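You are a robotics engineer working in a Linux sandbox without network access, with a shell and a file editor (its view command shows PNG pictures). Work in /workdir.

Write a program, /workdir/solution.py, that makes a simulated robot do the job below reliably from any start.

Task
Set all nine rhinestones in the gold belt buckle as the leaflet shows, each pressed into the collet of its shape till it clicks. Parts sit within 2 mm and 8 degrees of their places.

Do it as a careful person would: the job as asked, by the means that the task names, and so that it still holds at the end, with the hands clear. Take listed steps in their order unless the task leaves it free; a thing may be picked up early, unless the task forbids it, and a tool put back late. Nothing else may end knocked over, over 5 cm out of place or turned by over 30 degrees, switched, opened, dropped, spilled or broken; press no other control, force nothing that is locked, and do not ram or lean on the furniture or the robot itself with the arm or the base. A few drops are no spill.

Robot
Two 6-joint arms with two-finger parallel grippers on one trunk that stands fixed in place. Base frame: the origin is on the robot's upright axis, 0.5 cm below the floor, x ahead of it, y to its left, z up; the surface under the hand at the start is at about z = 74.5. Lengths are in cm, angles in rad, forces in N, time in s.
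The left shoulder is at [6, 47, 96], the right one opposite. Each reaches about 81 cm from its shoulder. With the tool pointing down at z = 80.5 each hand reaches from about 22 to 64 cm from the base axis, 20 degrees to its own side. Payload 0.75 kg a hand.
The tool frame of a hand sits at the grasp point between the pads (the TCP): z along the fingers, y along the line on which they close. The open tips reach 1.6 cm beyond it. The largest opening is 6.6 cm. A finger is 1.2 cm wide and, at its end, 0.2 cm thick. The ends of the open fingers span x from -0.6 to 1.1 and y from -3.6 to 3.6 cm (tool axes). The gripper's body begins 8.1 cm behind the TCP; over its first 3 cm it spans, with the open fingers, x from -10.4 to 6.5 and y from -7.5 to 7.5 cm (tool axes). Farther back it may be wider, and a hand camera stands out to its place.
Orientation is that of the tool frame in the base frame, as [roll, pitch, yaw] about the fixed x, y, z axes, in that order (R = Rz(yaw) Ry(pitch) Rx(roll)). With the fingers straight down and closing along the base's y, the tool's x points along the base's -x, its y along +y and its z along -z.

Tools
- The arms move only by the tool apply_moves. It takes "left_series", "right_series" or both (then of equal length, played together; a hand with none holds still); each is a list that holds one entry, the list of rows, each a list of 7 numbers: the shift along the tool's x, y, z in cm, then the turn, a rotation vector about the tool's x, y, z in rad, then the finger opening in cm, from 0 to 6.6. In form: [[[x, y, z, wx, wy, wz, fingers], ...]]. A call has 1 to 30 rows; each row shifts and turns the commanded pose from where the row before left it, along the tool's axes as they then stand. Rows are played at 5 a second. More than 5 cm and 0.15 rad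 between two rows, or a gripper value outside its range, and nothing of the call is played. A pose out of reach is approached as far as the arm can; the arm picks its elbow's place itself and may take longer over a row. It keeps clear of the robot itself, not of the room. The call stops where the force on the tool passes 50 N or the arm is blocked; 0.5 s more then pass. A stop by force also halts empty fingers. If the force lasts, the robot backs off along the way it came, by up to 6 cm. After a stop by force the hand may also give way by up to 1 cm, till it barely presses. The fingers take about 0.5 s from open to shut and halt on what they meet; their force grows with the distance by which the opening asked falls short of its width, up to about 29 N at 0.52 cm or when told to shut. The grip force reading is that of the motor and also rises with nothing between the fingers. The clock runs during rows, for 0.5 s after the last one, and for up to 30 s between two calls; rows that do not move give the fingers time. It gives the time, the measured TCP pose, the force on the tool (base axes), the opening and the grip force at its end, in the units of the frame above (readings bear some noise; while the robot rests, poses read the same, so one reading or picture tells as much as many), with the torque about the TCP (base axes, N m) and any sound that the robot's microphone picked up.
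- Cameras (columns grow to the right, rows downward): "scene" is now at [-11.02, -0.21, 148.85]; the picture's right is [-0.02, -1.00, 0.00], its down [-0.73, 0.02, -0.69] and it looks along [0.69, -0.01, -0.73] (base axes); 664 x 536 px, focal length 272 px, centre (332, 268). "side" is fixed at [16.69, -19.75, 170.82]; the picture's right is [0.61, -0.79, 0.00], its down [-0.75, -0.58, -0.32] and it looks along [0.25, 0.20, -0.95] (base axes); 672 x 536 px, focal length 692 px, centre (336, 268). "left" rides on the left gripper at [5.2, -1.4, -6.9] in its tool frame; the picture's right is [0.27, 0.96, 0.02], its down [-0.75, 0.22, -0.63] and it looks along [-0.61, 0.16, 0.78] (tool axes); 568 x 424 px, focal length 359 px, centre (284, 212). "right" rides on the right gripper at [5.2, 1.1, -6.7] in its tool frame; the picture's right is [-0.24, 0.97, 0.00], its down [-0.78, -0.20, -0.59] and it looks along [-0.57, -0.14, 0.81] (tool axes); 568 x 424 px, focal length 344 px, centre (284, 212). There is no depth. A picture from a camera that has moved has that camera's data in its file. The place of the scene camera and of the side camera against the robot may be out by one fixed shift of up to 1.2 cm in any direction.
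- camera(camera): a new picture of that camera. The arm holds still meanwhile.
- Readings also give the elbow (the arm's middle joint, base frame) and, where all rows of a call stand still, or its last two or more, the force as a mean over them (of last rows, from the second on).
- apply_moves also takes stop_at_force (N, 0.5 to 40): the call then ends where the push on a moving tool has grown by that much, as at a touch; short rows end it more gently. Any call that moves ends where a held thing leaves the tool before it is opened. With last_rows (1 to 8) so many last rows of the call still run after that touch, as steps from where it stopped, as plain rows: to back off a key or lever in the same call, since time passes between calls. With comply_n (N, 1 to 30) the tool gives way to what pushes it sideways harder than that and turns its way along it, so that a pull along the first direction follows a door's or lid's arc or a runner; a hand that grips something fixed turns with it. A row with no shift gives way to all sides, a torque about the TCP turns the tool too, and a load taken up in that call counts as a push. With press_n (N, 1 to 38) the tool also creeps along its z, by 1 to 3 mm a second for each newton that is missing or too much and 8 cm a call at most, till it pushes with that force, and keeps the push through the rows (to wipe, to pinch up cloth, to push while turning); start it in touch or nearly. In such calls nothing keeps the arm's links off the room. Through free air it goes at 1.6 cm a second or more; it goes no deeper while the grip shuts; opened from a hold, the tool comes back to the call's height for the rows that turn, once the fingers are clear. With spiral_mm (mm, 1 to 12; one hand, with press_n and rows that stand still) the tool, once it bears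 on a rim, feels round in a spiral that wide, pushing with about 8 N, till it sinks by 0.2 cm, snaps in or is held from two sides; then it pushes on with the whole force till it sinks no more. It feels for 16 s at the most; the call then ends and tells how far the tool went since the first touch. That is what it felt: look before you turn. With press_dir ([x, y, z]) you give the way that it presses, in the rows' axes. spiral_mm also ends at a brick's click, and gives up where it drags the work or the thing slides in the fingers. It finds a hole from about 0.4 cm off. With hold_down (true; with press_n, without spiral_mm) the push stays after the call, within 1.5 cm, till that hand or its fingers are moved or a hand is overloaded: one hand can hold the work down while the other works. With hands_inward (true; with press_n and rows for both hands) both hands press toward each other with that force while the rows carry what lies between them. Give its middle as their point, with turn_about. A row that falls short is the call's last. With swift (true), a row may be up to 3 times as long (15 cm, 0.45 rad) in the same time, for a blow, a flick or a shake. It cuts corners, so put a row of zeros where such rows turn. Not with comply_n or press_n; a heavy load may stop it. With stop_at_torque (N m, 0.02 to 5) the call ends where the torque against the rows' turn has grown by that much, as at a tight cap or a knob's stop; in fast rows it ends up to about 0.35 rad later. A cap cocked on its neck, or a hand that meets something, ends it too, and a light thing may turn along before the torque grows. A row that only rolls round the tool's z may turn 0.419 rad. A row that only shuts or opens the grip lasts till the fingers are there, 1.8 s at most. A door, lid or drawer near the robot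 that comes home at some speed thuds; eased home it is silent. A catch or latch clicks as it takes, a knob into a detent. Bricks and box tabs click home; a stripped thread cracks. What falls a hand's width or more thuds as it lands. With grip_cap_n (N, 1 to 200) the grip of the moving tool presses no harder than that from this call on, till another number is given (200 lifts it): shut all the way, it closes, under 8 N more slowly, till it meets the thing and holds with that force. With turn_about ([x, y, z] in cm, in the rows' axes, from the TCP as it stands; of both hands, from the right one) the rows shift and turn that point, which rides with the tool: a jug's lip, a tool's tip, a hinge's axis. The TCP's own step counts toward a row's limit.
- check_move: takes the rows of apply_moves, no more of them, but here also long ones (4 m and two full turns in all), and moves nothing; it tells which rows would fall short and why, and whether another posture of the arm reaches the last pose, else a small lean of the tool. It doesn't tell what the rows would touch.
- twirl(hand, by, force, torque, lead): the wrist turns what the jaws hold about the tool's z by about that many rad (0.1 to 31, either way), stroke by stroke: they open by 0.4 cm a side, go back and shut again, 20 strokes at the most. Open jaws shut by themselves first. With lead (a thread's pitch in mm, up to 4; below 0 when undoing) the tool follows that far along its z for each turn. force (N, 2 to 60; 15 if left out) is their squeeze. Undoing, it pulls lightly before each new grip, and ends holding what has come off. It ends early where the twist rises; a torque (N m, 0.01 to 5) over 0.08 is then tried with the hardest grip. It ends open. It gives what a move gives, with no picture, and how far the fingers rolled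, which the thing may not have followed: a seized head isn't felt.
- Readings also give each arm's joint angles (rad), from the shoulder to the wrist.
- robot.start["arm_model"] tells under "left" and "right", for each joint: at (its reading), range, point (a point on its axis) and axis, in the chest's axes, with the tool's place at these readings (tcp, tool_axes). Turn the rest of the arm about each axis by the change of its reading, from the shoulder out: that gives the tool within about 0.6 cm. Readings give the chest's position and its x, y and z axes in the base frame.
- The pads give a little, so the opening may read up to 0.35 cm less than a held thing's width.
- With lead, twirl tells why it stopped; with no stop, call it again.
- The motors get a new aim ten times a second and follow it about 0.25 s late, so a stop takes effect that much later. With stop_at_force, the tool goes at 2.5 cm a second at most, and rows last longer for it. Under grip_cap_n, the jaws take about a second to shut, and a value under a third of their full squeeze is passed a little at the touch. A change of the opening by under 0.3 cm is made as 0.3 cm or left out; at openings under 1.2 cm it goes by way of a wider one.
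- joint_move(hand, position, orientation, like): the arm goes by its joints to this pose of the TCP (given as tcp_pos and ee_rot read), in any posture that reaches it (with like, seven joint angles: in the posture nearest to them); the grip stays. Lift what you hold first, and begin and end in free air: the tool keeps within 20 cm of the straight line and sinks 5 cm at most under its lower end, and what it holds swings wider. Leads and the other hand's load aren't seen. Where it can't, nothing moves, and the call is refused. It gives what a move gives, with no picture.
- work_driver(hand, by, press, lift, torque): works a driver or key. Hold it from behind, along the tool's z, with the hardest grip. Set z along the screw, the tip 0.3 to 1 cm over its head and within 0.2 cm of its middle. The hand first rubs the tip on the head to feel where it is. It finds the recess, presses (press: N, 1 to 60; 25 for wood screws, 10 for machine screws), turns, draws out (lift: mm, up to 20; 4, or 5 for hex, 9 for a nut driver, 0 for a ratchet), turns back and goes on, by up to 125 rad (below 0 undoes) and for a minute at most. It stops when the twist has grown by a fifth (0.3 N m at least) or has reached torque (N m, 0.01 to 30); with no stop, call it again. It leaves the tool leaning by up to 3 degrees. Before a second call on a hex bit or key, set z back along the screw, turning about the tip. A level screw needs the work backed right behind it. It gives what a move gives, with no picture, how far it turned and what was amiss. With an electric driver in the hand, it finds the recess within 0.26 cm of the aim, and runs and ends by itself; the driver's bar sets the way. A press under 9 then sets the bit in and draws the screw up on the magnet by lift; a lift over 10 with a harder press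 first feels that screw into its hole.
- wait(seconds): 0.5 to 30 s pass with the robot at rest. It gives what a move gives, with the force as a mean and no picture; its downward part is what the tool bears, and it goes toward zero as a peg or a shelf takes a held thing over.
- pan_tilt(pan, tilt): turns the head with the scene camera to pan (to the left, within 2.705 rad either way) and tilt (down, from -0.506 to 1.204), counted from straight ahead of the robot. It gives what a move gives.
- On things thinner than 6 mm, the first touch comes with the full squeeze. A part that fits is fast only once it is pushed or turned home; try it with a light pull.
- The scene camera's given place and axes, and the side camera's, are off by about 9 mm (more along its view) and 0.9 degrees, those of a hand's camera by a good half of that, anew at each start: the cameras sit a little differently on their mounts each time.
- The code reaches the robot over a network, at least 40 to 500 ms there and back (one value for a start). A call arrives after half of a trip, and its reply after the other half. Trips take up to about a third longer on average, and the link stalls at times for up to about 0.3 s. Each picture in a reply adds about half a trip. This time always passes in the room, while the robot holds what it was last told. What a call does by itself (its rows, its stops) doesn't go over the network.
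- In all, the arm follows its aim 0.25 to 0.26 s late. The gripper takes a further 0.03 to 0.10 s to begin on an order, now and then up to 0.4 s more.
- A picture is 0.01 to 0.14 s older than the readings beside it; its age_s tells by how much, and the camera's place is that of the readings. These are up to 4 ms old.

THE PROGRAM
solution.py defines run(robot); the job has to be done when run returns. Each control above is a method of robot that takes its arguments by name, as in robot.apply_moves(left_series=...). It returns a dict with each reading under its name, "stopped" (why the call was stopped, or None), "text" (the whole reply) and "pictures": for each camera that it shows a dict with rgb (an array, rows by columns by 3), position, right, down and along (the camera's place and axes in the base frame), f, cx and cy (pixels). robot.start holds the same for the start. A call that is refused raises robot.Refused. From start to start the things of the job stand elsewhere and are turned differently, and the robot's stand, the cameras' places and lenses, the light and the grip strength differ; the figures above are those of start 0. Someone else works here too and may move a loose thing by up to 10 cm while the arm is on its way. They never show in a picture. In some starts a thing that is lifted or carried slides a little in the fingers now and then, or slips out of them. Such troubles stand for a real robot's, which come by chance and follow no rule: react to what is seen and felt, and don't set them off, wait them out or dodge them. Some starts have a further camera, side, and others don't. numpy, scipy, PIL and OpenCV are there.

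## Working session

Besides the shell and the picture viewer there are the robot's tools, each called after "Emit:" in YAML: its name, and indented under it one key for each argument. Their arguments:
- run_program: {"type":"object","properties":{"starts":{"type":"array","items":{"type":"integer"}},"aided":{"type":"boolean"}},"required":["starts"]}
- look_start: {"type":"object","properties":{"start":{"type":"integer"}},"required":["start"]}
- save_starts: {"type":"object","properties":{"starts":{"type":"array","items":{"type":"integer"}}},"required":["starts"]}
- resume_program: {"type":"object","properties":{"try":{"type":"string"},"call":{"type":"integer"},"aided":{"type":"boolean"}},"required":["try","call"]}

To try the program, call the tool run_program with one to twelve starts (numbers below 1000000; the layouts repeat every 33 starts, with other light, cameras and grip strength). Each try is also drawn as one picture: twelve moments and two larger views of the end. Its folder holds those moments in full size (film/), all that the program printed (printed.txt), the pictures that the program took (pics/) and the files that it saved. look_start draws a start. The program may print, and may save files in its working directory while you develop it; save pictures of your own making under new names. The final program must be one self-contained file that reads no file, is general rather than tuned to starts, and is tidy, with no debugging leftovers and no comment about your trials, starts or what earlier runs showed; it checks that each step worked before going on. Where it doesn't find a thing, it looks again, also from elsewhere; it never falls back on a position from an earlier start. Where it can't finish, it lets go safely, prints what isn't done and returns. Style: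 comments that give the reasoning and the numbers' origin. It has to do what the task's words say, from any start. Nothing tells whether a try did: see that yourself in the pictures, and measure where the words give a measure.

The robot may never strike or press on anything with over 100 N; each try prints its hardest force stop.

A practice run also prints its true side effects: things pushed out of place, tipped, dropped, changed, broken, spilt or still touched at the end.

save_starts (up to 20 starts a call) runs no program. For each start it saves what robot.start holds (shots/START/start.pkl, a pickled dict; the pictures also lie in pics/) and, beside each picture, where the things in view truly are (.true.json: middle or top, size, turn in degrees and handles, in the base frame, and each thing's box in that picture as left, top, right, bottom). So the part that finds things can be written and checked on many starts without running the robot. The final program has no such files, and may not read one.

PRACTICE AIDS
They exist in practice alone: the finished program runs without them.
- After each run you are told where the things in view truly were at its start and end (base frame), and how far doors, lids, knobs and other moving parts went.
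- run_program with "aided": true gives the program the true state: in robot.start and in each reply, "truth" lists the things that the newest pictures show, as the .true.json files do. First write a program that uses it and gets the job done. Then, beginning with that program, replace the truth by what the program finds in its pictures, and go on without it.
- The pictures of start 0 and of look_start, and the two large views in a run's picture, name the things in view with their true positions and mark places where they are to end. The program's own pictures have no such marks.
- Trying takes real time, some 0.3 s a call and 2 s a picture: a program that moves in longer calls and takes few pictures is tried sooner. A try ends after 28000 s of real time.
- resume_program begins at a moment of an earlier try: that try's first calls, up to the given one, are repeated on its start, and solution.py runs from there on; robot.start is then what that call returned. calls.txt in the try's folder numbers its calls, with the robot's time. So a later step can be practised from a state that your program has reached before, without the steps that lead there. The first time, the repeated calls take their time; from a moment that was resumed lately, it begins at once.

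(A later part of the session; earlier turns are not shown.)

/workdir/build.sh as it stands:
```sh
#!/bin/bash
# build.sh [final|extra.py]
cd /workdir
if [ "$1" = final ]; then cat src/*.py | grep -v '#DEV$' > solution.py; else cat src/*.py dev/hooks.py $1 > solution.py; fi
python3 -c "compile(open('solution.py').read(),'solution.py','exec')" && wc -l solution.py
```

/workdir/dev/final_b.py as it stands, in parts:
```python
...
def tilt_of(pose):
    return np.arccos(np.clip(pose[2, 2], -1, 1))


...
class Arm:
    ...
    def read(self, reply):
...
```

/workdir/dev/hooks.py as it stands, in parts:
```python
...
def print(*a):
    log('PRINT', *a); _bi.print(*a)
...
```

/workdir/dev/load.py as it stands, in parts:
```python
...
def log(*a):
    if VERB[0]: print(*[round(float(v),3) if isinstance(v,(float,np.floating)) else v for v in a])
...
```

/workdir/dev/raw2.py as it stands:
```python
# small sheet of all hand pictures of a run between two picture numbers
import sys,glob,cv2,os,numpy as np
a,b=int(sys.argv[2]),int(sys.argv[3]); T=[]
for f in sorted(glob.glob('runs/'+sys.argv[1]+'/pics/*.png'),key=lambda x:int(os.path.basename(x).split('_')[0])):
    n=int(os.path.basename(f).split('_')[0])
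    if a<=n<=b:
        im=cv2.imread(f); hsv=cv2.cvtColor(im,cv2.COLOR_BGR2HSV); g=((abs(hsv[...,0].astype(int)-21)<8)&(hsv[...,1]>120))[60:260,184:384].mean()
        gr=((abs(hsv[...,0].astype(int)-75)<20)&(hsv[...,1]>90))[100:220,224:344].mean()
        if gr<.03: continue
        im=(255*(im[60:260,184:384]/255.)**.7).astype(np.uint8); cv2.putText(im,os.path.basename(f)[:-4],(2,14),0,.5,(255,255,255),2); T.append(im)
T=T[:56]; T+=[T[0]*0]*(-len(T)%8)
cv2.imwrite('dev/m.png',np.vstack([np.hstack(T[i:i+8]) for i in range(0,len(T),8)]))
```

```bash
cd /workdir && cat > dev/t37.py <<'E'
exec(open('dev/load.py').read())
for d in sorted(glob.glob('runs/0[012][0-9]_*')):
    if not os.path.exists(d+'/log.pkl'): continue
    try: L=pickle.load(open(d+'/log.pkl','rb')); F=L['fits']
    except Exception: continue
    for f in F:
        if isinstance(f,dict) and f.get('tag') in('measure','seated') and 'pose' in f and ((f['truth'] and f['truth']['tilt']>140) or tilt_of(f['pose'])>2.4):
            print(d[5:],f['tag'],f['kind'],[c for c,_ in f['sights']],round(np.degrees(tilt_of(f['pose']))),f['truth'] and f['truth']['tilt'],round(f['misfit'],2))
E
python3 dev/t37.py; cat runs/030_start24/pics/218_right.json; sed -i 's/gr=((abs(hsv\[...,0\].astype(int)-75)<20)/gr=((abs(hsv[...,0].astype(int)-int(sys.argv[4]))<14)/' dev/raw2.py; rm -f dev/m.png; python3 dev/raw2.py 030_start23 250 560 135
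```

```text
016_start3 measure round pink [698, 701] 178 0 0.54
016_start7 measure square green [357, 359] 0 180 0.42
016_start7 measure round pink [1009, 1012] 106 178 0.21
016_start7 measure round pink [1075, 1078] 0 180 0.31
016_start8 measure round pink [466, 469] 170 0 0.48
016_start8 measure round pink [736, 739] 171 0 0.45
018_start7 measure pointed purple [275, 277] 151 128 0.96
021_start37 measure round pink [2184, 2186] 158 131 0.56
021_start37 measure round pink [2421, 2423] 177 180 0.13
029_start68 measure pointed purple [238, 241] 177 None 0.15
{"position": [38.57, -12.42, 90.58], "right": [0.9483, -0.3069, 0.0811], "down": [-0.3153, -0.9402, 0.1292], "along": [0.0366, -0.1481, -0.9883], "f": 365.2, "cx": 284.0, "cy": 212.0, "age_s": 0.026}
```

View /workdir/dev/m.png

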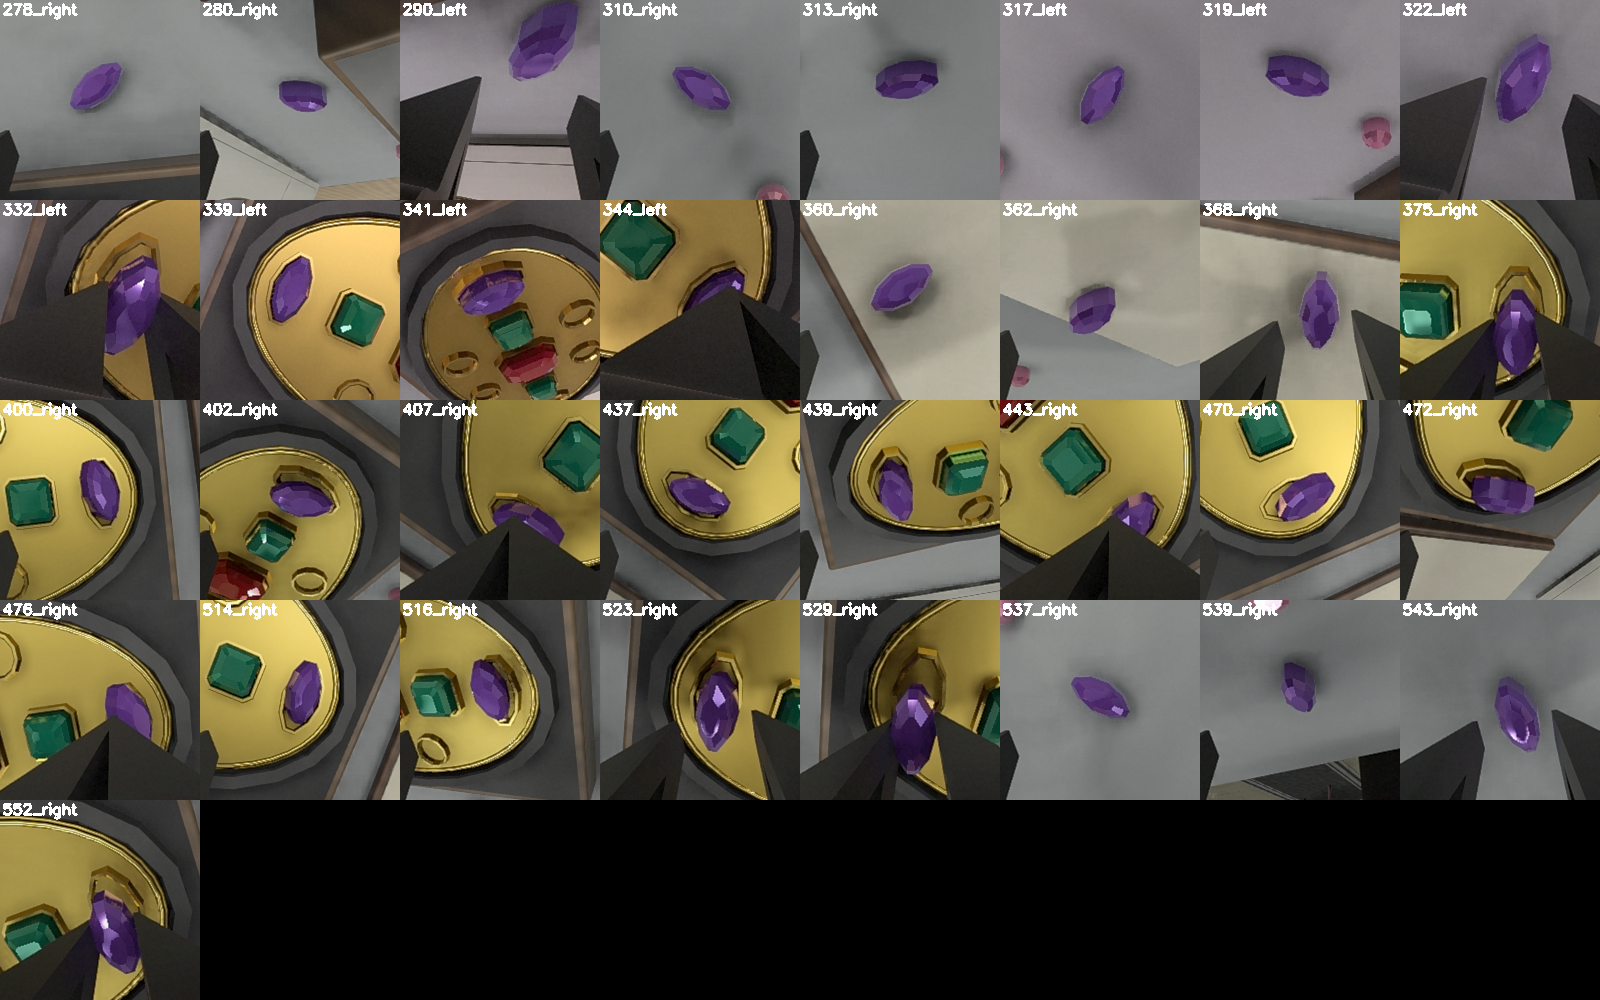

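```bash
cd /workdir && ./build.sh final && cmp solution.py dev/final_b.py && echo same && wc -l solution.py && ls runs | tail -15
```

```text
1733 solution.py
same
1733 solution.py
028_start99
029_start106
029_start115
029_start36
029_start68
030_start20
030_start21
030_start22
030_start23
030_start24
030_start25
030_start26
030_start27
030_start28
030_start29
```

```bash
cd /workdir && cat src/80_job.py
```

```text
# ---------------------------------------------------------------------------
# The job
# ---------------------------------------------------------------------------

DOWN = np.array([0.0, 0.0, -1.0])


class Job:
    def __init__(self, robot):
        self.robot = robot
        self.arms = [Arm(robot, side) for side in SHOULDER]
        self.bench = None

    # ----- getting about

    def travel(self, arm, tool, opening):
        corners = route(self.bench, arm, tool, max(arm.opening, opening)) if self.bench else [arm.solve(tool)]
        if opening > arm.grip:  # the fingers open only once they are clear
            arm.through(corners[:1])
        arm.grip = opening
        arm.through(corners)

    def park(self, arm):
        """Takes a hand high up in front of its shoulder, out of the view and the other's way."""
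        if not arm.parked:
            self.travel(arm, shift(30, 0.9 * SHOULDER[arm.side][1], 105) @ pointing(np.pi, 0), arm.grip)
            arm.reset_aim()
            arm.parked = True

    def go(self, arm, tool, opening):
        for other in self.arms:
            if other is not arm:
                self.park(other)
        arm.parked = False
        self.travel(arm, tool, opening)

    def nearest_arm(self, point):
        return min(self.arms, key=lambda arm: apart(point, SHOULDER[arm.side]) + 3 * arm.parked)

    def photograph(self, arm):
        picture = arm.photograph()
        for stone in self.bench.filled.values():
            picture.hide(carry(stone.pose, 1.05 * self.bench.scale * stone.kind.corners))
        return picture

    def look_at(self, arm, point, distance, slant=0.0, off=DOWN, stone=None):
        """A picture of point, looking as nearly as can be at the angle slant to the direction off."""
        def cost(tool, q, direction):
            return (8 * abs(np.arccos(direction @ off * 0.9999) - slant) + 0.5 * np.linalg.norm(q - arm.joints)
                    + (stone.staleness(tool) if stone else 0))

        for tool in viewpoints(self.bench, arm, point, distance, cost, stone):
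            if stone:
                stone.tried.append(tool)
            self.go(arm, tool, OPEN)
            return self.photograph(arm)
        raise Setback("there is no view of the place")

    # ----- finding the buckle, and the arms' errors

    def find_bench(self):
        for arm in self.arms:
            self.park(arm)
        for pan, tilt in ((0, 0.9), (0.3, 0.8), (-0.3, 0.8), (0, 1.05)):
            self.robot.pan_tilt(pan=pan, tilt=tilt)
            data = self.robot.camera(camera="scene")["pictures"]["scene"]
            picture = Picture(data, colour_cast(data["rgb"]))
            buckle = spot_buckle(picture, 74.0 + FACE_HEIGHT)  # a rough table height; the hands measure it later
            if buckle is not None:
                self.bench = Bench(buckle, spot_leaflet(picture, buckle))
                log("bench", buckle[:3, 3], self.bench.leaflet[:3, 3], np.degrees(yaw_of(self.bench.leaflet)))  #DEV
                return
        raise Setback("the buckle isn't to be seen")

    def locate_buckle(self, picture):
        """The buckle's pose in a picture that shows all of it; None if it can't be measured."""
        bench = self.bench
        for guess in (bench.buckle, spot_buckle(picture, bench.centre[2])):
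            if guess is not None:
                guess = lock_on_buckle(picture, guess, bench.scale)
                pose = fit_buckle(picture, guess, bench.scale, [1] * 3 + [0.1] * 3, 40)
                if pose is not None:
                    return pose
        return None

    def view_buckle(self, arm, views):
        """Takes a picture of the buckle, and calibrates anew if it could be measured."""
        bench = self.bench
        picture = arm.photograph()
        pose = self.locate_buckle(picture)
        if pose is not None:
            seen = inverse(picture.pose) @ pose
            seen[:3, 3] /= bench.scale
            views.append((arm, arm.joints, seen))
            bench.buckle, bench.scale = calibrate(self.arms, views, bench.buckle)

    def measure_arms(self):
        """Views the buckle with each hand from ten postures, each as unlike the others as can be."""
        bench, views, tried = self.bench, [], []

        def cost(_, q, direction):
            novelty = min((np.linalg.norm((q - other) * [1, 1, 1, 1, 1, 0.5]) for other in tried), default=0)
            shows_walls = 0.45 < np.arccos(direction @ DOWN) < 0.95
            return 0.08 * np.linalg.norm(q - arm.joints) - novelty + 10 * (not shows_walls or abs(q[3]) > 1.5)

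        for arm in sorted(self.arms, key=lambda arm: -apart(bench.centre, SHOULDER[arm.side])):
            tried.clear()
            # The first view is from far off: till then the hand may be 3 cm from where it is read.
            for distance in [21] + [15, 18] * 8:
                tool = next(viewpoints(bench, arm, bench.centre, distance, cost), None)
                if tool is not None:
                    tried.append(arm.solve(tool))
                    self.go(arm, tool, OPEN)
                    self.view_buckle(arm, views)
                if sum(view[0] is arm for view in views) == 10:
                    break
            log("arm", arm.side, np.degrees(arm.offsets), arm.mount[:3, 3])  #DEV
            if sum(view[0] is arm for view in views) < 4:
                raise Setback(f"the {arm.side} camera couldn't measure the buckle")

    def refit_buckle(self, picture):
        """Mends the buckle's place from a near picture, as it has 2 mm of play in its block. Tells if it could."""
        bench = self.bench
        pose = fit_buckle(picture, bench.buckle, bench.scale, [0.15, 0.15, 0.05, 0.005, 0.005, 0.015], 14)
        log("  refit", pose if pose is None else as_vector(inverse(bench.buckle) @ pose))  #DEV
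        return bench.move_buckle(pose)

    def confirm_buckle(self, picture):
        bench = self.bench
        if not self.refit_buckle(picture) and not oval_shows(picture, bench.buckle, bench.scale):
            bench.lost = True
            raise Setback("the buckle isn't where it was")

    def view_whole(self):
        """A picture of the whole buckle, in which its place was measured anew."""
        bench = self.bench
        for distance, slant in ((15, 0.5), (14, 0.1), (22, 0.3)):
            picture = self.look_at(self.nearest_arm(bench.centre), bench.centre + MIDDLE, distance, slant)
            pose = self.locate_buckle(picture)
            log("inspect", pose if pose is None else as_vector(inverse(bench.buckle) @ pose))  #DEV
            if bench.move_buckle(pose):
                return picture
        risen = pose is not None and pose[2, 3] > bench.centre[2] + 0.45
        bench.lost |= risen or not oval_shows(picture, bench.buckle, bench.scale)
        if bench.lost:
            raise Setback("the buckle doesn't show in its block")
        return picture

    # ----- finding the stones

    def note_stones(self, picture):
        """Adds to the loose stones whatever has a stone's colour and about its size."""
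        bench = self.bench
        for kind in KINDS:
            for pixels in blobs(picture, kind, bench.centre[2]):
                point = bench.place_of(picture, pixels.mean(0))
                size = len(pixels) / picture.pixels_per_cm(point) ** 2 / kind.area
                solid = len(pixels) > 0.7 * hull_area(pixels)
                drawn = bench.behind_page(picture.pose[:3, 3], point)
                if size < 0.45 or not solid or drawn or apart(point, bench.centre) > 46:
                    continue
                if not any(stone.kind is kind and apart(stone.middle, point) < 1.5 for stone in bench.loose):
                    bench.loose.append(Stone(kind, point))
                    log("noted", kind.name, point, size)  #DEV

    def search(self, point, slant=0.0):
        """Notes the stones round a point of the table; the picture covers 40 by 20 cm."""
        point = np.array([max(point[0], 30), point[1], self.bench.table + 3.5])
        self.note_stones(self.look_at(self.nearest_arm(point), point, 24, slant))

    def survey(self, rows=(26, 9, -9, -26), slant=0.0):
        """Looks over the table round the buckle, along rows that far to its side."""
        side = 1 if self.arms[1].parked else -1
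        for row, y in enumerate(rows):
            for x in (-15, -1, 11)[::(-1) ** row]:
                attempt(self.search, self.bench.centre + [x, side * y, 0], slant)

    def sight(self, picture, stone, within):
        """The picture and the outline of the patch of a stone's colour that is
        nearest to where it should show; None if there is none within that many cm."""
        bench = self.bench
        if stone.middle[2] < bench.centre[2] and not bench.on_block(stone.middle):
            picture.hide(carry(bench.buckle, at_height(mirrored(*BLOCK * bench.scale), 0)))
        scale = picture.pixels_per_cm(stone.middle)
        expected = picture.project(stone.middle)
        found = [(np.linalg.norm(pixels.mean(0) - expected) / scale, pixels)
                 for pixels in blobs(picture, stone.kind, stone.middle[2])
                 if len(pixels) > 0.3 * stone.kind.area * scale ** 2]
        off, pixels = min(found, key=lambda patch: patch[0], default=(np.inf, None))
        outline = outline_of(picture, pixels) if off < within else []
        dev_sight(picture, stone, outline)  #DEV
        return (picture, outline) if len(outline) >= 12 else None

    def measure_stone(self, arm, stone):
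        """Finds how a loose stone lies, from above and from the side."""
        bench, name = self.bench, stone.kind.name
        picture = self.look_at(arm, stone.middle, 14, stone=stone)
        above = self.sight(picture, stone, 3.0)
        if not above:
            bench.loose.remove(stone)
            self.search(stone.middle)
            raise Setback(f"the {name} stone isn't where it was")
        pixel = above[1].mean(0)
        stone.pose = shift(*bench.place_of(picture, pixel) - stone.middle) @ stone.pose
        if has_hole(picture, pixel, picture.pixels_per_cm(stone.middle)) and not bench.on_block(stone.middle):
            stone.bead = True
            raise Setback(f"what was taken for the {name} stone is a bead")
        # Its neighbours' places matter to the grip, so they are taken anew from this near picture.
        bench.loose = [other for other in bench.loose
                       if other is stone or other.doubts or apart(other.middle, stone.middle) > 4.5]
        self.note_stones(picture)
        slant = 0.75 if bench.on_block(stone.middle) else 1.0  # on the buckle, its neighbours would hide it
        aside = self.sight(self.look_at(arm, stone.middle, 14, slant, picture.rays(pixel), stone), stone, 3.0)
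        if not aside:
            raise Setback(f"the {name} stone doesn't show from the side")
        if bench.on_block(stone.middle):
            self.confirm_buckle(aside[0])
        stone.place, pose = self.collet_under(stone, [above, aside])
        if stone.place is None:
            pose = self.lying_pose(stone, [above, aside])
        stone.pose, stone.measured, stone.genuine = pose, True, True
        bench.note_boards(picture, stone)
        if bench.boards: log("boards", [((b[:3, 3] - stone.middle) @ b[:3, 0] - 2, np.degrees(yaw_of(b))) for b, _ in bench.boards])  #DEV
        bench.loose = [other for other in bench.loose if other is stone or apart(other.middle, stone.middle) > 1.1]

    def lying_pose(self, stone, sights):
        """The pose of a stone that isn't in a collet, if its outlines are a stone's and agree."""
        bench, kind, (picture, outline) = self.bench, stone.kind, sights[0]
        pose, misfit = fit_lying_stone(kind, bench.scale, sights)
        dev_fit(self, "measure", kind, pose, sights, misfit)  #DEV
        # From above a stone fills 0.8 to 1.06 of its fitted shape; a bead under 0.65 or over 1.15.
        fill = hull_area(outline) / hull_area(picture.project(carry(pose, kind.corners * bench.scale)))
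        if bench.on_block(stone.middle):  # mirrored gold blurs it; elsewhere stones fit to half a pixel
            fits = misfit < 1.8
        else:
            fits = misfit < 1.2 and (stone.genuine or 0.7 < fill < 1.11)
        if not fits or not bench.supports(kind, pose):
            stone.doubts += 1
            raise Setback(f"what was taken for the {kind.name} stone shows another shape")
        return pose

    def collet_under(self, stone, sights):
        """The place of the free collet in which a stone lies, and the stone's pose; else two Nones.
        Mirrored gold blurs its outline and feigns tilts, so it is only asked if it could lie flat there."""
        bench = self.bench
        for place in bench.free_places(stone.kind):
            seat = bench.collet(place) @ shift(z=PROUD)
            if apart(crossing(sights), seat[:3, 3]) < 0.7:
                pose, misfit = fit_stone(stone.kind, bench.scale, sights, seat, [0.15] * 3 + [0, 0, 0.1], slack=1.0)
                x, y, z, _, _, turn = as_vector(inverse(seat) @ pose)
                dev_fit(self, "seated", stone.kind, pose, sights, misfit)  #DEV
                log("in collet", x, y, z, turn, misfit)  #DEV
                fits = misfit < 1.6 and np.hypot(x, y) < 0.27 and z < 0.4 and (abs(turn) < 0.2 or stone.kind.round)
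                if fits or stone.stuck:
                    return place, pose
        return None, None

    # ----- moving a stone

    def take(self, arm, stone, grip):
        """Shuts the fingers on a loose stone. Gives the tool's goal there."""
        bench, goal = self.bench, grip.tool
        stone.tried += [goal, goal @ about(2, np.pi)]
        self.go(arm, arm.over(goal, HOVER), grip.opening)
        arm.settle(shift(z=1.4) @ goal, 0.1, 0.15)
        # A last look, unless the block or a finger is in the way: someone may have moved it.
        picture = self.photograph(arm)
        if (bench.in_sight(picture.pose[:3, 3], stone.middle, stone)
                and not sample(picture.hidden, picture.project([stone.middle]), 0).any()):
            sight = self.sight(picture, stone, 0.8)
            if not sight:
                raise Setback(f"the {stone.kind.name} stone isn't under the fingers")
            pose, misfit = fit_stone(stone.kind, bench.scale, [sight], stone.pose, [0.1, 0.1, 0.02, 0, 0, 0.02])
            dev_fit(self, "before", stone.kind, pose, [sight], misfit)  #DEV
            if misfit < 1.2:
                goal, stone.pose = pose @ inverse(stone.pose) @ goal, pose
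        trim = arm.trim
        arm.approach(goal, 0.1, 0.08, 3)
        arm.trim = trim  # down here the fingers may have rubbed on something
        if arm.miss(goal)[2] > max(0.2, grip.depth - 0.5):
            stone.barred.append(goal[:3, 1])
            arm.lift(goal)
            raise Setback("a finger met something beside the stone")
        arm.set_grip(0.0)
        log("gripped", arm.opening, grip.width, grip.depth, arm.miss(goal), arm.force, arm.joints)  #DEV
        try:
            if not arm.holding or arm.opening > grip.width + 0.25:
                raise Setback("the fingers didn't shut on the stone alone")
            if any(apart(stone.middle, bench.collet(place)[:3, 3]) < 1 for place in stone.kind.places):
                self.try_pull(arm, stone, goal)
        except Setback:
            arm.set_grip(grip.opening)
            arm.lift(goal)
            raise
        return goal

    def try_pull(self, arm, stone, goal):
        """Raises a stone from a collet by 0.4 cm, and feels and looks if the buckle stays: a stuck
        stone would take it out of its block, which is 0.65 cm deep. Such a one is lowered again."""
        arm.ease_up(goal, 0.4)
        log("  pulled", arm.miss(goal), arm.force, arm.opening)  #DEV
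        # Rising, the joints' friction reads as a load of 1.4 to 2.1 N; the buckle adds about 1.6 N.
        if arm.force[2] < -2.45 or not self.refit_buckle(self.photograph(arm)):
            stone.stuck, stone.presses = True, 0
            arm.descend(goal, [0.3, 0.0])
            raise Setback(f"the {stone.kind.name} stone sticks in its collet")

    def move(self, arm, stone, grip, deliver):
        """Takes a stone, has deliver(held) bring it down somewhere, and lets go. held is its pose
        in the tool's axes; deliver gives it back mended. If that fails, the stone is put back."""
        origin = self.take(arm, stone, grip)
        held = inverse(arm.tool) @ stone.pose
        held[1, 3] -= carry(held, MIDDLE)[1]  # the fingers centre it
        self.bench.loose.remove(stone)
        try:
            arm.lift(origin)
            self.check_hold(arm)
            held = deliver(held)
            stone.tried, stone.barred, stone.presses = [], [], 0
        except Setback:
            self.put_back(arm, origin)
            raise
        finally:
            if arm.holding:
                stone.pose = arm.tool @ held
                arm.set_grip(arm.opening + grip.opening - grip.width)
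            else:  # it fell: it is to be sought under the hand
                x, y, _ = tip = carry(arm.tool, TIP)
                stone.pose = shift(x, y, self.bench.centre[2] if self.bench.on_block(tip) else self.bench.table)
            stone.measured = False
            self.bench.loose.append(stone)
        arm.lift(arm.tool)

    @staticmethod
    def check_hold(arm):
        if not arm.holding:
            raise Setback("the stone slipped out of the fingers")

    def lower(self, arm, goal):
        self.go(arm, arm.over(goal, HOVER), 0.0)
        self.check_hold(arm)
        arm.land(goal, 0.8, 0.3)

    def put_back(self, arm, origin):
        try:
            self.check_hold(arm)
            self.lower(arm, origin)
        except Setback:
            if arm.holding:
                arm.put_down(self.bench.table)

    def measure_held(self, arm, stone, held, picture):
        """The held stone's pose in the tool's axes: it may have slid or turned between the pads."""
        stone.pose = arm.tool @ held
        sight = self.sight(picture, stone, 1.5)
        if not sight:
            return held
        # One picture hardly tells depth and tilt, so these are left free only where less doesn't fit.
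        gripped, best = stone.pose, np.inf
        for spread, good in (([0.2, 0.05, 0.03, 0.01, 0.02, 0.02], 1.0), ([0.3, 0.05, 0.3, 0.01, 0.02, 0.02], 1.5),
                             ([0.3, 0.05, 0.3, 0.02, 0.2, 0.1], 0.0)):
            pose, misfit = fit_stone(stone.kind, self.bench.scale, [sight], gripped, spread, axes=arm.tool[:3, :3])
            dev_fit(self, "held", stone.kind, pose, [sight], misfit)  #DEV
            if misfit < 0.55 * best:
                stone.pose, best = pose, misfit
            if best < good:
                break
        log("  moved in hand", as_vector(inverse(gripped) @ stone.pose))  #DEV
        return inverse(arm.tool) @ stone.pose

    def insert(self, arm, stone, grip, place, turn):
        """Brings a stone into the mouth of a collet; let go, it finds its way down to rest."""
        bench = self.bench

        def goal(held):
            return bench.collet(place) @ about(2, turn) @ shift(z=PROUD) @ inverse(held)

        def deliver(held):
            self.go(arm, arm.over(goal(held), HOVER), 0.0)
            self.check_hold(arm)
            arm.settle(shift(z=1.0) @ goal(held), 0.1, 0.15)
            picture = self.photograph(arm)
            held = self.measure_held(arm, stone, held, picture)
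            self.confirm_buckle(picture)
            if strain(bench, arm, goal(held), arm.opening, stone) > 12:
                raise Setback("the stone has turned too far in the fingers")
            arm.land(goal(held), 0.35, 0.05)
            log("landed", arm.miss(goal(held)), arm.force)  #DEV
            dev_truth(self, arm, stone, bench.collet(place))  #DEV
            return held

        arm.clicked = False
        try:
            self.move(arm, stone, grip, deliver)
        finally:
            self.note_click(arm, stone, place)

    def relay(self, arm, stone, grip, turn, spot):
        """Lays a stone down at spot, with the tool turned so."""
        def deliver(held):
            placed = carry(turn @ held, stone.kind.corners * self.bench.scale)
            fingers = carry(turn, np.r_[finger(arm.opening, 1), finger(arm.opening, -1)])
            lowest = min(placed[:, 2].min(), fingers[:, 2].min() - 0.2)
            self.lower(arm, shift(*spot - [*placed.mean(0)[:2], lowest]) @ turn)
            return held

        self.move(arm, stone, grip, deliver)
        stone.relays += 1

    # ----- pressing a stone home

    def note_click(self, arm, stone, place):
        if arm.clicked and stone in self.bench.loose:
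            stone.pose, stone.measured = self.bench.collet(place), True
            self.bench.loose.remove(stone)
            self.bench.filled[place] = stone
            log("CLICK", stone.kind.name, place)  #DEV

    def press(self, stone, place):
        """Presses on the very middle of a stone's top: 3 mm off it, the stone cants and jams."""
        bench = self.bench
        cost, arm, turn = plan_pressing(bench, self.arms, stone)
        log("pressing", arm.side, cost, np.degrees(np.pi - tilt_of(turn)))  #DEV
        if cost > HOPELESS:
            raise Setback(f"the {stone.kind.name} stone can't be pressed")
        corner = low_corner(turn, 0.1)

        def goal():
            top = carry(bench.collet(place), [0, 0, PROUD + STONE_HEIGHT * bench.scale])
            return shift(*top) @ turn @ shift(*-corner)

        arm.clicked = stone.stuck = False
        stone.presses += 1
        stone.tried.append(goal())
        self.go(arm, arm.over(goal(), HOVER), 0.0)
        arm.settle(shift(z=1.2) @ goal(), 0.15, 0.2)
        self.confirm_buckle(self.photograph(arm))
        try:
            arm.land(goal(), 0.35, 0.05)
            arm.press(goal(), corner)
        finally:  # a click counts even where the arm stops by force with it
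            self.note_click(arm, stone, place)
        arm.lift(goal())
        dev_truth(self, arm, stone, bench.collet(place))  #DEV
        if place not in bench.filled:
            raise Setback(f"the {stone.kind.name} stone didn't click")

    def inspect(self):
        """Looks at the whole buckle. A collet that shows its bare floor counts as
        free again; a stone that may have been heard to come loose is pressed anew."""
        bench, picture = self.bench, self.view_whole()
        pops = [arm.pops.pop() for arm in self.arms for _ in list(arm.pops)]
        for place, stone in list(bench.filled.items()):
            pixels = picture.project(stone.middle + at_height(0.3 * circle(20), 0.0))
            gold = sample(picture.gold(), pixels, 0).sum()
            own = sample(picture.coloured(*stone.kind.colour), pixels, 0).sum()
            log("  shows", stone.kind.name, place, gold, own)  #DEV
            if gold > own + 5:
                del bench.filled[place]
            elif any(apart(pop, stone.middle) < 4 for pop in pops):
                self.press(stone, place)

    # ----- the whole

    def advance(self, stone):
        """Takes a loose stone one step on from how it lies now: presses it home,
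        or puts it into a collet, or lays it where it can be taken better."""
        bench, arm = self.bench, self.nearest_arm(stone.middle)
        self.measure_stone(arm, stone)
        if stone.place is not None and stone.presses < 3:
            self.press(stone, stone.place)
            return
        if stone.place is None and tilt_of(stone.pose) < 0.1:
            plan = plan_setting(bench, self.arms, stone)
            bearable = 3 + 2 * stone.relays
            if plan[0] < bearable and plan[1] is not arm:  # each arm is most exact by its own camera
                arm = plan[1]
                self.measure_stone(arm, stone)
                plan = plan_setting(bench, [arm], stone)
            log("direct", plan[0], plan[1].side, plan[3], "lean", np.degrees(np.arcsin(plan[2].tool[2, 0])))  #DEV
            if plan[0] < bearable and tilt_of(stone.pose) < 0.1:
                self.insert(arm, stone, *plan[2:])
                return
        spot = bench.relay_spot(stone)
        plans = [plan_relay(bench, arm, stone, spot) for arm in self.arms]
        cost, arm, grip, turn = min(plans, key=lambda plan: plan[0])
        if cost > HOPELESS:
            raise Setback(f"the {stone.kind.name} stone can't be reached")
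        self.relay(arm, stone, grip, turn, spot)

    def set_all(self, kind):
        """Fills a kind's collets, nearest stones first: beads like them lie at the work next door."""
        bench, steps = self.bench, 0
        while bench.free_places(kind) and steps < 24:
            steps += 1
            if bench.lost and not attempt(self.inspect):
                return
            stones = [stone for stone in bench.loose if stone.kind is kind and stone.doubts < 4 and not stone.bead]
            if not stones or steps % 9 == 0:
                attempt(self.inspect)
                self.survey((36, 18, 0, -18, -36), 0.15 * (steps % 4))
                for stone in bench.loose:
                    stone.doubts = min(stone.doubts, 2)
                continue
            begun = [stone for stone in stones if stone.genuine and bench.on_block(stone.middle)]
            stone = min(begun or stones, key=lambda stone: apart(stone.middle, bench.centre) + 8 * stone.doubts)
            log("== advance", kind.name, stone.middle, "t", _S["t"])  #DEV
            if not attempt(self.advance, stone):
                stone.doubts += 1
            if stone in bench.filled.values():
                steps = 0

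    def work(self):
        if any(attempt(self.find_bench) and attempt(self.measure_arms) for _ in range(3)):
            self.survey()
            for kind in KINDS * 2:  # the second round is for what the first has left
                if self.bench.free_places(kind) and not self.bench.lost:
                    self.set_all(kind)
                    attempt(self.inspect)

    def finish(self):
        for arm in self.arms:
            if not attempt(self.park, arm):
                arm.send(arm.rows_to(shift(z=10) @ arm.aim))
        for kind in KINDS:
            missing = len(self.bench.free_places(kind) if self.bench else kind.places)
            if missing:
                print(f"Not done: {missing} of the {kind.name} stones")


def attempt(step, *arguments):
    """Runs a step and tells whether it worked. A fit to a useless picture fails inside numpy or OpenCV."""
    try:
        step(*arguments)
    except (Setback, ValueError, cv2.error) as setback:
        print("Setback:", setback)
        if isinstance(setback, ValueError): log(_tb.format_exc())  #DEV
        return False
    return True


def run(robot):
    job = Job(robot)
    try:
        job.work()
    finally:
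        job.finish()
```

```bash
cd /workdir && cat src/50_stonefit.py && cat src/20_shapes.py
```

```text
# ---------------------------------------------------------------------------
# A stone's pose from its outline
# ---------------------------------------------------------------------------


def patches(mask):
    """The pixels of each patch of a mask. Highlights split a stone's colour, so two pixels' gaps are bridged."""
    count, labels, boxes, _ = cv2.connectedComponentsWithStats(cv2.dilate(mask, disc(1)))
    for label in range(1, count):
        x, y, width, height, area = boxes[label]
        if area > 60:
            box = np.s_[y:y + height, x:x + width]
            yield (np.argwhere((labels[box] == label) & (mask[box] > 0))[:, ::-1] + [x, y]).astype(np.int32)


def blobs(picture, kind, level):
    """The pixels of each patch of a kind's colour that is no larger than such a stone at about that level.
    A larger one may be a stone run together with reddish wood; it is parted by stricter bounds on the colour."""
    hue, within, least = kind.colour
    # Next to gold, the facets that mirror it take on a hue between the stone's and
    # its own, and the stone's saturation is higher by up to 0.14.
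    by_gold = cv2.dilate(cv2.erode(picture.gold(), disc(1)), disc(11))
    tinged = picture.coloured(*kind.tinge, 0.2, levels=6) & by_gold
    unparted, found = 1 - picture.hidden, []
    for strictness in (0.0, 0.06, 0.12, 0.18):
        mask = picture.coloured(hue, within * (1 - 2 * strictness), least + strictness) & unparted
        mask = cv2.morphologyEx(mask, cv2.MORPH_OPEN, np.ones((2, 2)))
        if not strictness:
            mask |= cv2.morphologyEx(tinged & unparted & cv2.dilate(mask, disc(9)), cv2.MORPH_OPEN, disc(1))
        unparted = np.zeros_like(mask)
        for pixels in patches(mask):
            distance = np.linalg.norm(picture.on_level(pixels.mean(0), level) - picture.pose[:3, 3])
            if pdist(picture.rays(cv2.convexHull(pixels)[:, 0])).max() * distance > 1.25 * kind.span:
                unparted[pixels[:, 1], pixels[:, 0]] = 1
                continue
            saturation = np.percentile(sample(picture.saturation, pixels, 0), 75)
            if kind.saturation[0] < saturation < kind.saturation[1] + 0.14 * sample(by_gold, pixels, 0).any():
                found.append(pixels)
    return found


def outline_of(picture, pixels):
    """Sub-pixel points on a patch's rim, leaving out what borders on something hidden."""
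    hull = cv2.convexHull(pixels)[:, 0].astype(float)
    hull = np.r_[hull, hull[:1]]
    run = np.r_[0, np.cumsum(np.linalg.norm(np.diff(hull, axis=0), axis=1))]
    steps = np.linspace(0, run[-1], 72, endpoint=False)
    points = np.c_[np.interp(steps, run, hull[:, 0]), np.interp(steps, run, hull[:, 1])]
    normals = unit(np.roll(points, -2, 0) - np.roll(points, 2, 0))[:, ::-1] * [1, -1]
    # The colour mask is good to two pixels; the edge is where the colour changes fastest.
    offsets = np.arange(-3.0, 3.01, 0.125)
    line = points[:, None] + normals[:, None] * offsets[:, None]
    colour = np.dstack([sample(picture.rgb[..., c], line) for c in range(3)])
    change = colour[:, 12:] - colour[:, :-12]
    # Facets differ in brightness and the rim in colour, so brightness counts less.
    strength = np.linalg.norm(change - 0.7 * change.mean(2, keepdims=True), axis=2)
    best = strength.argmax(1)
    points = points + normals * offsets[6:-6][best, None]
    clear = sample(1.0 - picture.hidden, points + 2 * normals) > 0.99
    return points[clear & (best > 0) & (best < strength.shape[1] - 1) & (strength.max(1) > 5)]


def has_hole(picture, pixel, pixels_per_cm):
    """Whether the thing round pixel is drilled, as the beads of the work next door are. From above, a
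    bore is at most 0.3 as bright as all that is 0.4 cm round it; a stone's darkest facet 0.7 at least."""
    value = cv2.GaussianBlur(picture.value, (0, 0), 0.05 * pixels_per_cm)
    middles = pixel + pixels_per_cm * np.concatenate([radius * circle(24) for radius in np.arange(0, 0.45, 0.06)])
    rings = sample(value, middles[:, None] + 0.4 * pixels_per_cm * circle(16))
    return (sample(value, middles) < 0.5 * rings.min(1)).any()


def hull_area(pixels):
    return cv2.contourArea(cv2.convexHull(pixels.astype(np.float32)))


def outline_errors(corners, picture, outline):
    """How far (pixels) each outline point lies outside the picture of a convex body."""
    hull = picture.project(corners)
    hull = hull[cv2.convexHull(hull.astype(np.float32), returnPoints=False)[:, 0]]
    normals = unit(np.roll(hull, -1, 0) - hull)[:, ::-1] * [1, -1]
    return (outline @ normals.T - (hull * normals).sum(1)).max(1)


def plain_corners(kind, pose, picture):
    """The corners of those faces that show their colour. A face that the camera
    grazes within 16 degrees mirrors the table and may or may not be seen."""
    eye = carry(inverse(pose), picture.pose[:3, 3])
    facing = (unit(eye - kind.corners[kind.hull.simplices].mean(1)) * kind.hull.equations[:, :3]).sum(1)
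    return np.unique(kind.hull.simplices[facing > 0.28])


def fit_stone(kind, scale, sights, guess, spread, slack=0.0, axes=np.eye(3)):
    """The pose at which a stone shows the outlines of sights [(picture, outline)], and
    the mean misfit in pixels. spread tells how far it may be from guess: three shifts
    and three turns about its middle, along axes. Each picture may be slack pixels off."""
    middle = shift(*carry(guess, MIDDLE))
    middle[:3, :3] = axes
    corners = kind.corners * scale

    def pose_at(x):
        return middle @ as_pose(x[:6] * spread) @ inverse(middle) @ guess

    def misses(x, plain):
        placed, off = carry(pose_at(x), corners), []
        for (picture, outline), sure, slip in zip(sights, plain, x[6:].reshape(-1, 2) * slack):
            outer = outline_errors(placed, picture, outline + slip)
            inner = outline_errors(placed[sure], picture, outline + slip)
            off.append(np.maximum(outer, 0) + np.minimum(inner, 0))
        return np.concatenate(off)

    def errors(x, plain):
        # Beyond half a pixel, a point is more and more likely a facet's edge.
        return np.r_[1.2 * tamed(misses(x, plain), 0.5), x]

    x = np.zeros(6 + 2 * len(sights))
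    for _ in range(2):
        plain = [plain_corners(kind, pose_at(x), picture) for picture, _ in sights]
        x = least_squares(errors, x, args=(plain,), max_nfev=15, ftol=1e-3).x
    return pose_at(x), np.minimum(np.abs(misses(x, plain)), 3).mean()


def crossing(sights):
    """The point nearest to the rays through the middles of the outlines."""
    across = [np.eye(3) - np.outer(ray, ray) for ray in (p.rays(o.mean(0)) for p, o in sights)]
    return np.linalg.solve(sum(across), sum(a @ p.pose[:3, 3] for a, (p, _) in zip(across, sights)))


def fit_lying_stone(kind, scale, sights):
    """A loose stone's pose and misfit. It is taken to lie flat on its back unless another
    attitude fits clearly better: leaning by more than a collet will right, on a side, face down."""
    middle = shift(*crossing(sights))

    def rough(pose):
        placed = carry(pose, kind.corners * scale)
        return sum(np.abs(outline_errors(placed, *sight)).mean() for sight in sights)

    def best_of(attitudes, tries, tilt):
        poses = [middle @ about(2, yaw) @ attitude @ shift(*-MIDDLE)
                 for attitude in attitudes for yaw in np.arange(0, 2 * np.pi, 0.27)]
        fits = [fit_stone(kind, scale, sights, pose, [0.5, 0.5, 0.5, tilt, tilt, 0.3], slack=1.0)
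                for pose in sorted(poses, key=rough)[:tries]]
        return min(fits, key=lambda fit: fit[1])

    flat = best_of([np.eye(4)], 2, 0.0)
    sides = [about(1, np.pi / 2) @ about(2, angle) for angle in (0, np.pi / 2)]
    other = min(best_of([np.eye(4)], 1, 0.3), best_of(sides, 4, 0.2), best_of([about(0, np.pi)], 1, 0.1),
                key=lambda fit: fit[1])
    log("lying", kind.name, flat[1], other[1], np.degrees(tilt_of(other[0])))  #DEV
    return other if other[1] < 0.7 * flat[1] - 0.05 and tilt_of(other[0]) > 0.22 else (flat[0], min(flat[1], other[1]))


# ---------------------------------------------------------------------------
# Shapes, measured with the hand cameras for a buckle 16.25 cm long. Buckle,
# block and stones share one scale, which the program measures anew.
# The buckle's x runs along it; its origin is the middle of its face.
# ---------------------------------------------------------------------------

BUCKLE = np.array([8.12, 4.91])  # half axes
BLOCK = np.array([9.75, 6.45])  # half sides of the block that cradles it
BOARD = 1.1  # the height of the boards on which some stones lie
FACE_HEIGHT = 2.7  # of the buckle's face over the table
WALL, FLARE, WALL_WIDTH = 0.383, 0.06, 0.198  # a collet's wall
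GIRDLE, STONE_HEIGHT = 0.79, 1.2  # a stone's sides are upright as far as the girdle
PROUD = 0.2  # how far over its seat a stone rests in its collet till it is pressed
MIDDLE = np.array([0.0, 0.0, 0.55])  # of a stone, from the middle of its flat back


def octagon(a, b, corner):
    half = np.array([[a, b - corner], [a - corner, b], [corner - a, b], [-a, b - corner]])
    return np.r_[half, -half]


def navette(width, flank, tip):
    half = np.array([[width, 0], flank, tip, [-tip[0], tip[1]], [-flank[0], flank[1]]])
    return np.r_[half, -half]


def circle(count):
    angles = (np.arange(count) + 0.5) * 2 * np.pi / count
    return np.c_[np.cos(angles), np.sin(angles)]


def mirrored(x, y):
    return sorted(set(itertools.product((x, -x), (y, -y))))


class Kind:
    """One cut of stone and its collets.

    colour: hue, its tolerance and the least saturation of a pixel;
    saturation: the range of a whole stone's upper quartile, which parts red from pink;
    turns: in how many ways it fits its collet;
    faces: the sides to grip it by: each one's direction (degrees), its cost, and by
    how many degrees the fingers may be askew to it before the stone squirts out."""

    def __init__(self, name, colour, saturation, foot, collet, places, turns, faces):
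        self.name, self.colour, self.saturation = name, colour, saturation
        # The hues from the stone's own up to 28 degrees short of the gold's: their middle and tolerance.
        low, high = (colour[0] - colour[1], 375) if colour[0] > 180 else (71, colour[0] + colour[1])
        self.tinge = (low + high) / 2, (high - low) / 2
        self.foot, self.collet, self.places = foot, collet, places
        self.turns, self.round = np.arange(turns) * 2 * np.pi / turns, turns > 4
        self.faces = [(np.radians(angle), cost, np.radians(askew)) for angle, cost, askew in faces]
        self.area = ConvexHull(foot).volume
        self.corners = np.r_[at_height(foot, 0.0), at_height(foot, GIRDLE),
                             at_height(0.8 * foot, 1.02), at_height(0.5 * foot, STONE_HEIGHT)]
        self.hull, self.span = ConvexHull(self.corners), pdist(self.corners).max()


# In the leaflet's order. A pointed stone's ends are only 3 mm wide: a poor grip.
KINDS = [
    Kind("oblong red", (355, 14, 0.36), (0.64, 1.1), octagon(1.04, 1.51, 0.47),
         octagon(1.084, 1.561, 0.502), mirrored(0, 0), 2, [(0, 0, 25), (90, 0, 20)]),
    Kind("square green", (145, 45, 0.22), (0.4, 1.1), octagon(0.85, 0.85, 0.19),
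         octagon(0.894, 0.894, 0.213), mirrored(3.519, 0), 4, [(0, 0, 40)]),
    Kind("pointed purple", (270, 28, 0.28), (0.42, 1.1), navette(0.66, [0.49, 0.765], [0.135, 1.275]),
         navette(0.702, [0.539, 0.775], [0.174, 1.32]), mirrored(6.5625, 0), 2,
         [(-12.3, 0, 35), (12.3, 0, 35), (90, 2, 8)]),
    Kind("round pink", (335, 24, 0.22), (0.36, 0.68), 0.707 * circle(12),
         0.752 * circle(12), mirrored(1.997, 3.233), 12, [(0, 0, 90)]),
]


def wall_cuts():
    """Cuts through the collets' walls, about every 0.3 cm. Gives each cut's four
    corners (inner foot, inner top, outer top, outer foot) and the wall's direction."""
    cuts, directions = [], []
    for kind in KINDS:
        for place, (a, b) in itertools.product(kind.places, zip(kind.collet, np.roll(kind.collet, -1, 0))):
            along = unit(b - a)
            outward = np.outer([0, FLARE, WALL_WIDTH, WALL_WIDTH], [along[1], -along[0]])
            count = max(1, int(np.linalg.norm(b - a) / 0.3))
            for point in np.linspace(a, b, count + 2)[1:-1]:
                cuts.append(np.c_[point + place + outward, [0, WALL, WALL, 0]])
                directions.append([*along, 0])
    return np.array(cuts), np.array(directions)


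CUTS, CUT_DIRECTIONS = wall_cuts()
BEAD, RIM = (at_height((BUCKLE - inward) * circle(120), 0.0) for inward in (0.29, 0))  # the edges of the buckle's bead

# The hand, in the tool's axes, as the other hand's camera shows it. A finger is a
# wedge between two rectangles; their y counts from half the opening.
FINGER_END = np.array([[-0.17, 0.0, 1.6], [0.78, 0.14, 1.6]])
FINGER_ROOT = np.array([[-2.38, 0.62, -4.5], [2.05, 2.81, -4.5]])
FINGER = np.array([low + (high - low) * [u, v, 0] for low, high in np.linspace(FINGER_END, FINGER_ROOT, 25)
                   for u, v in itertools.product((0, 0.5, 1), repeat=2)])
TIP = np.array([0.3, 0.0, 1.6])
BODY = np.array([*itertools.product((-2.5, 2.5), np.linspace(-7.5, 7.5, 7), (-7.6,)),  # the rail
                 *itertools.product((-10.5, -8, -5.5), (-2.3, 0, 2.3), (-9.6,)),  # the rear bracket
                 *itertools.product((-12, -9), (-2.3, 2.3), (-12.5, -15)),
                 *itertools.product((4, 6.6), (-2.8, 0, 2.8), (-6.3, -9.3)),  # the camera
                 *itertools.product((-6.5, 6.5), (-4.5, 4.5), (-14, -18, -22))])  # the wrist


def finger(opening, sign):
    return (FINGER + [0, opening / 2, 0]) * [1, sign, 1]
```

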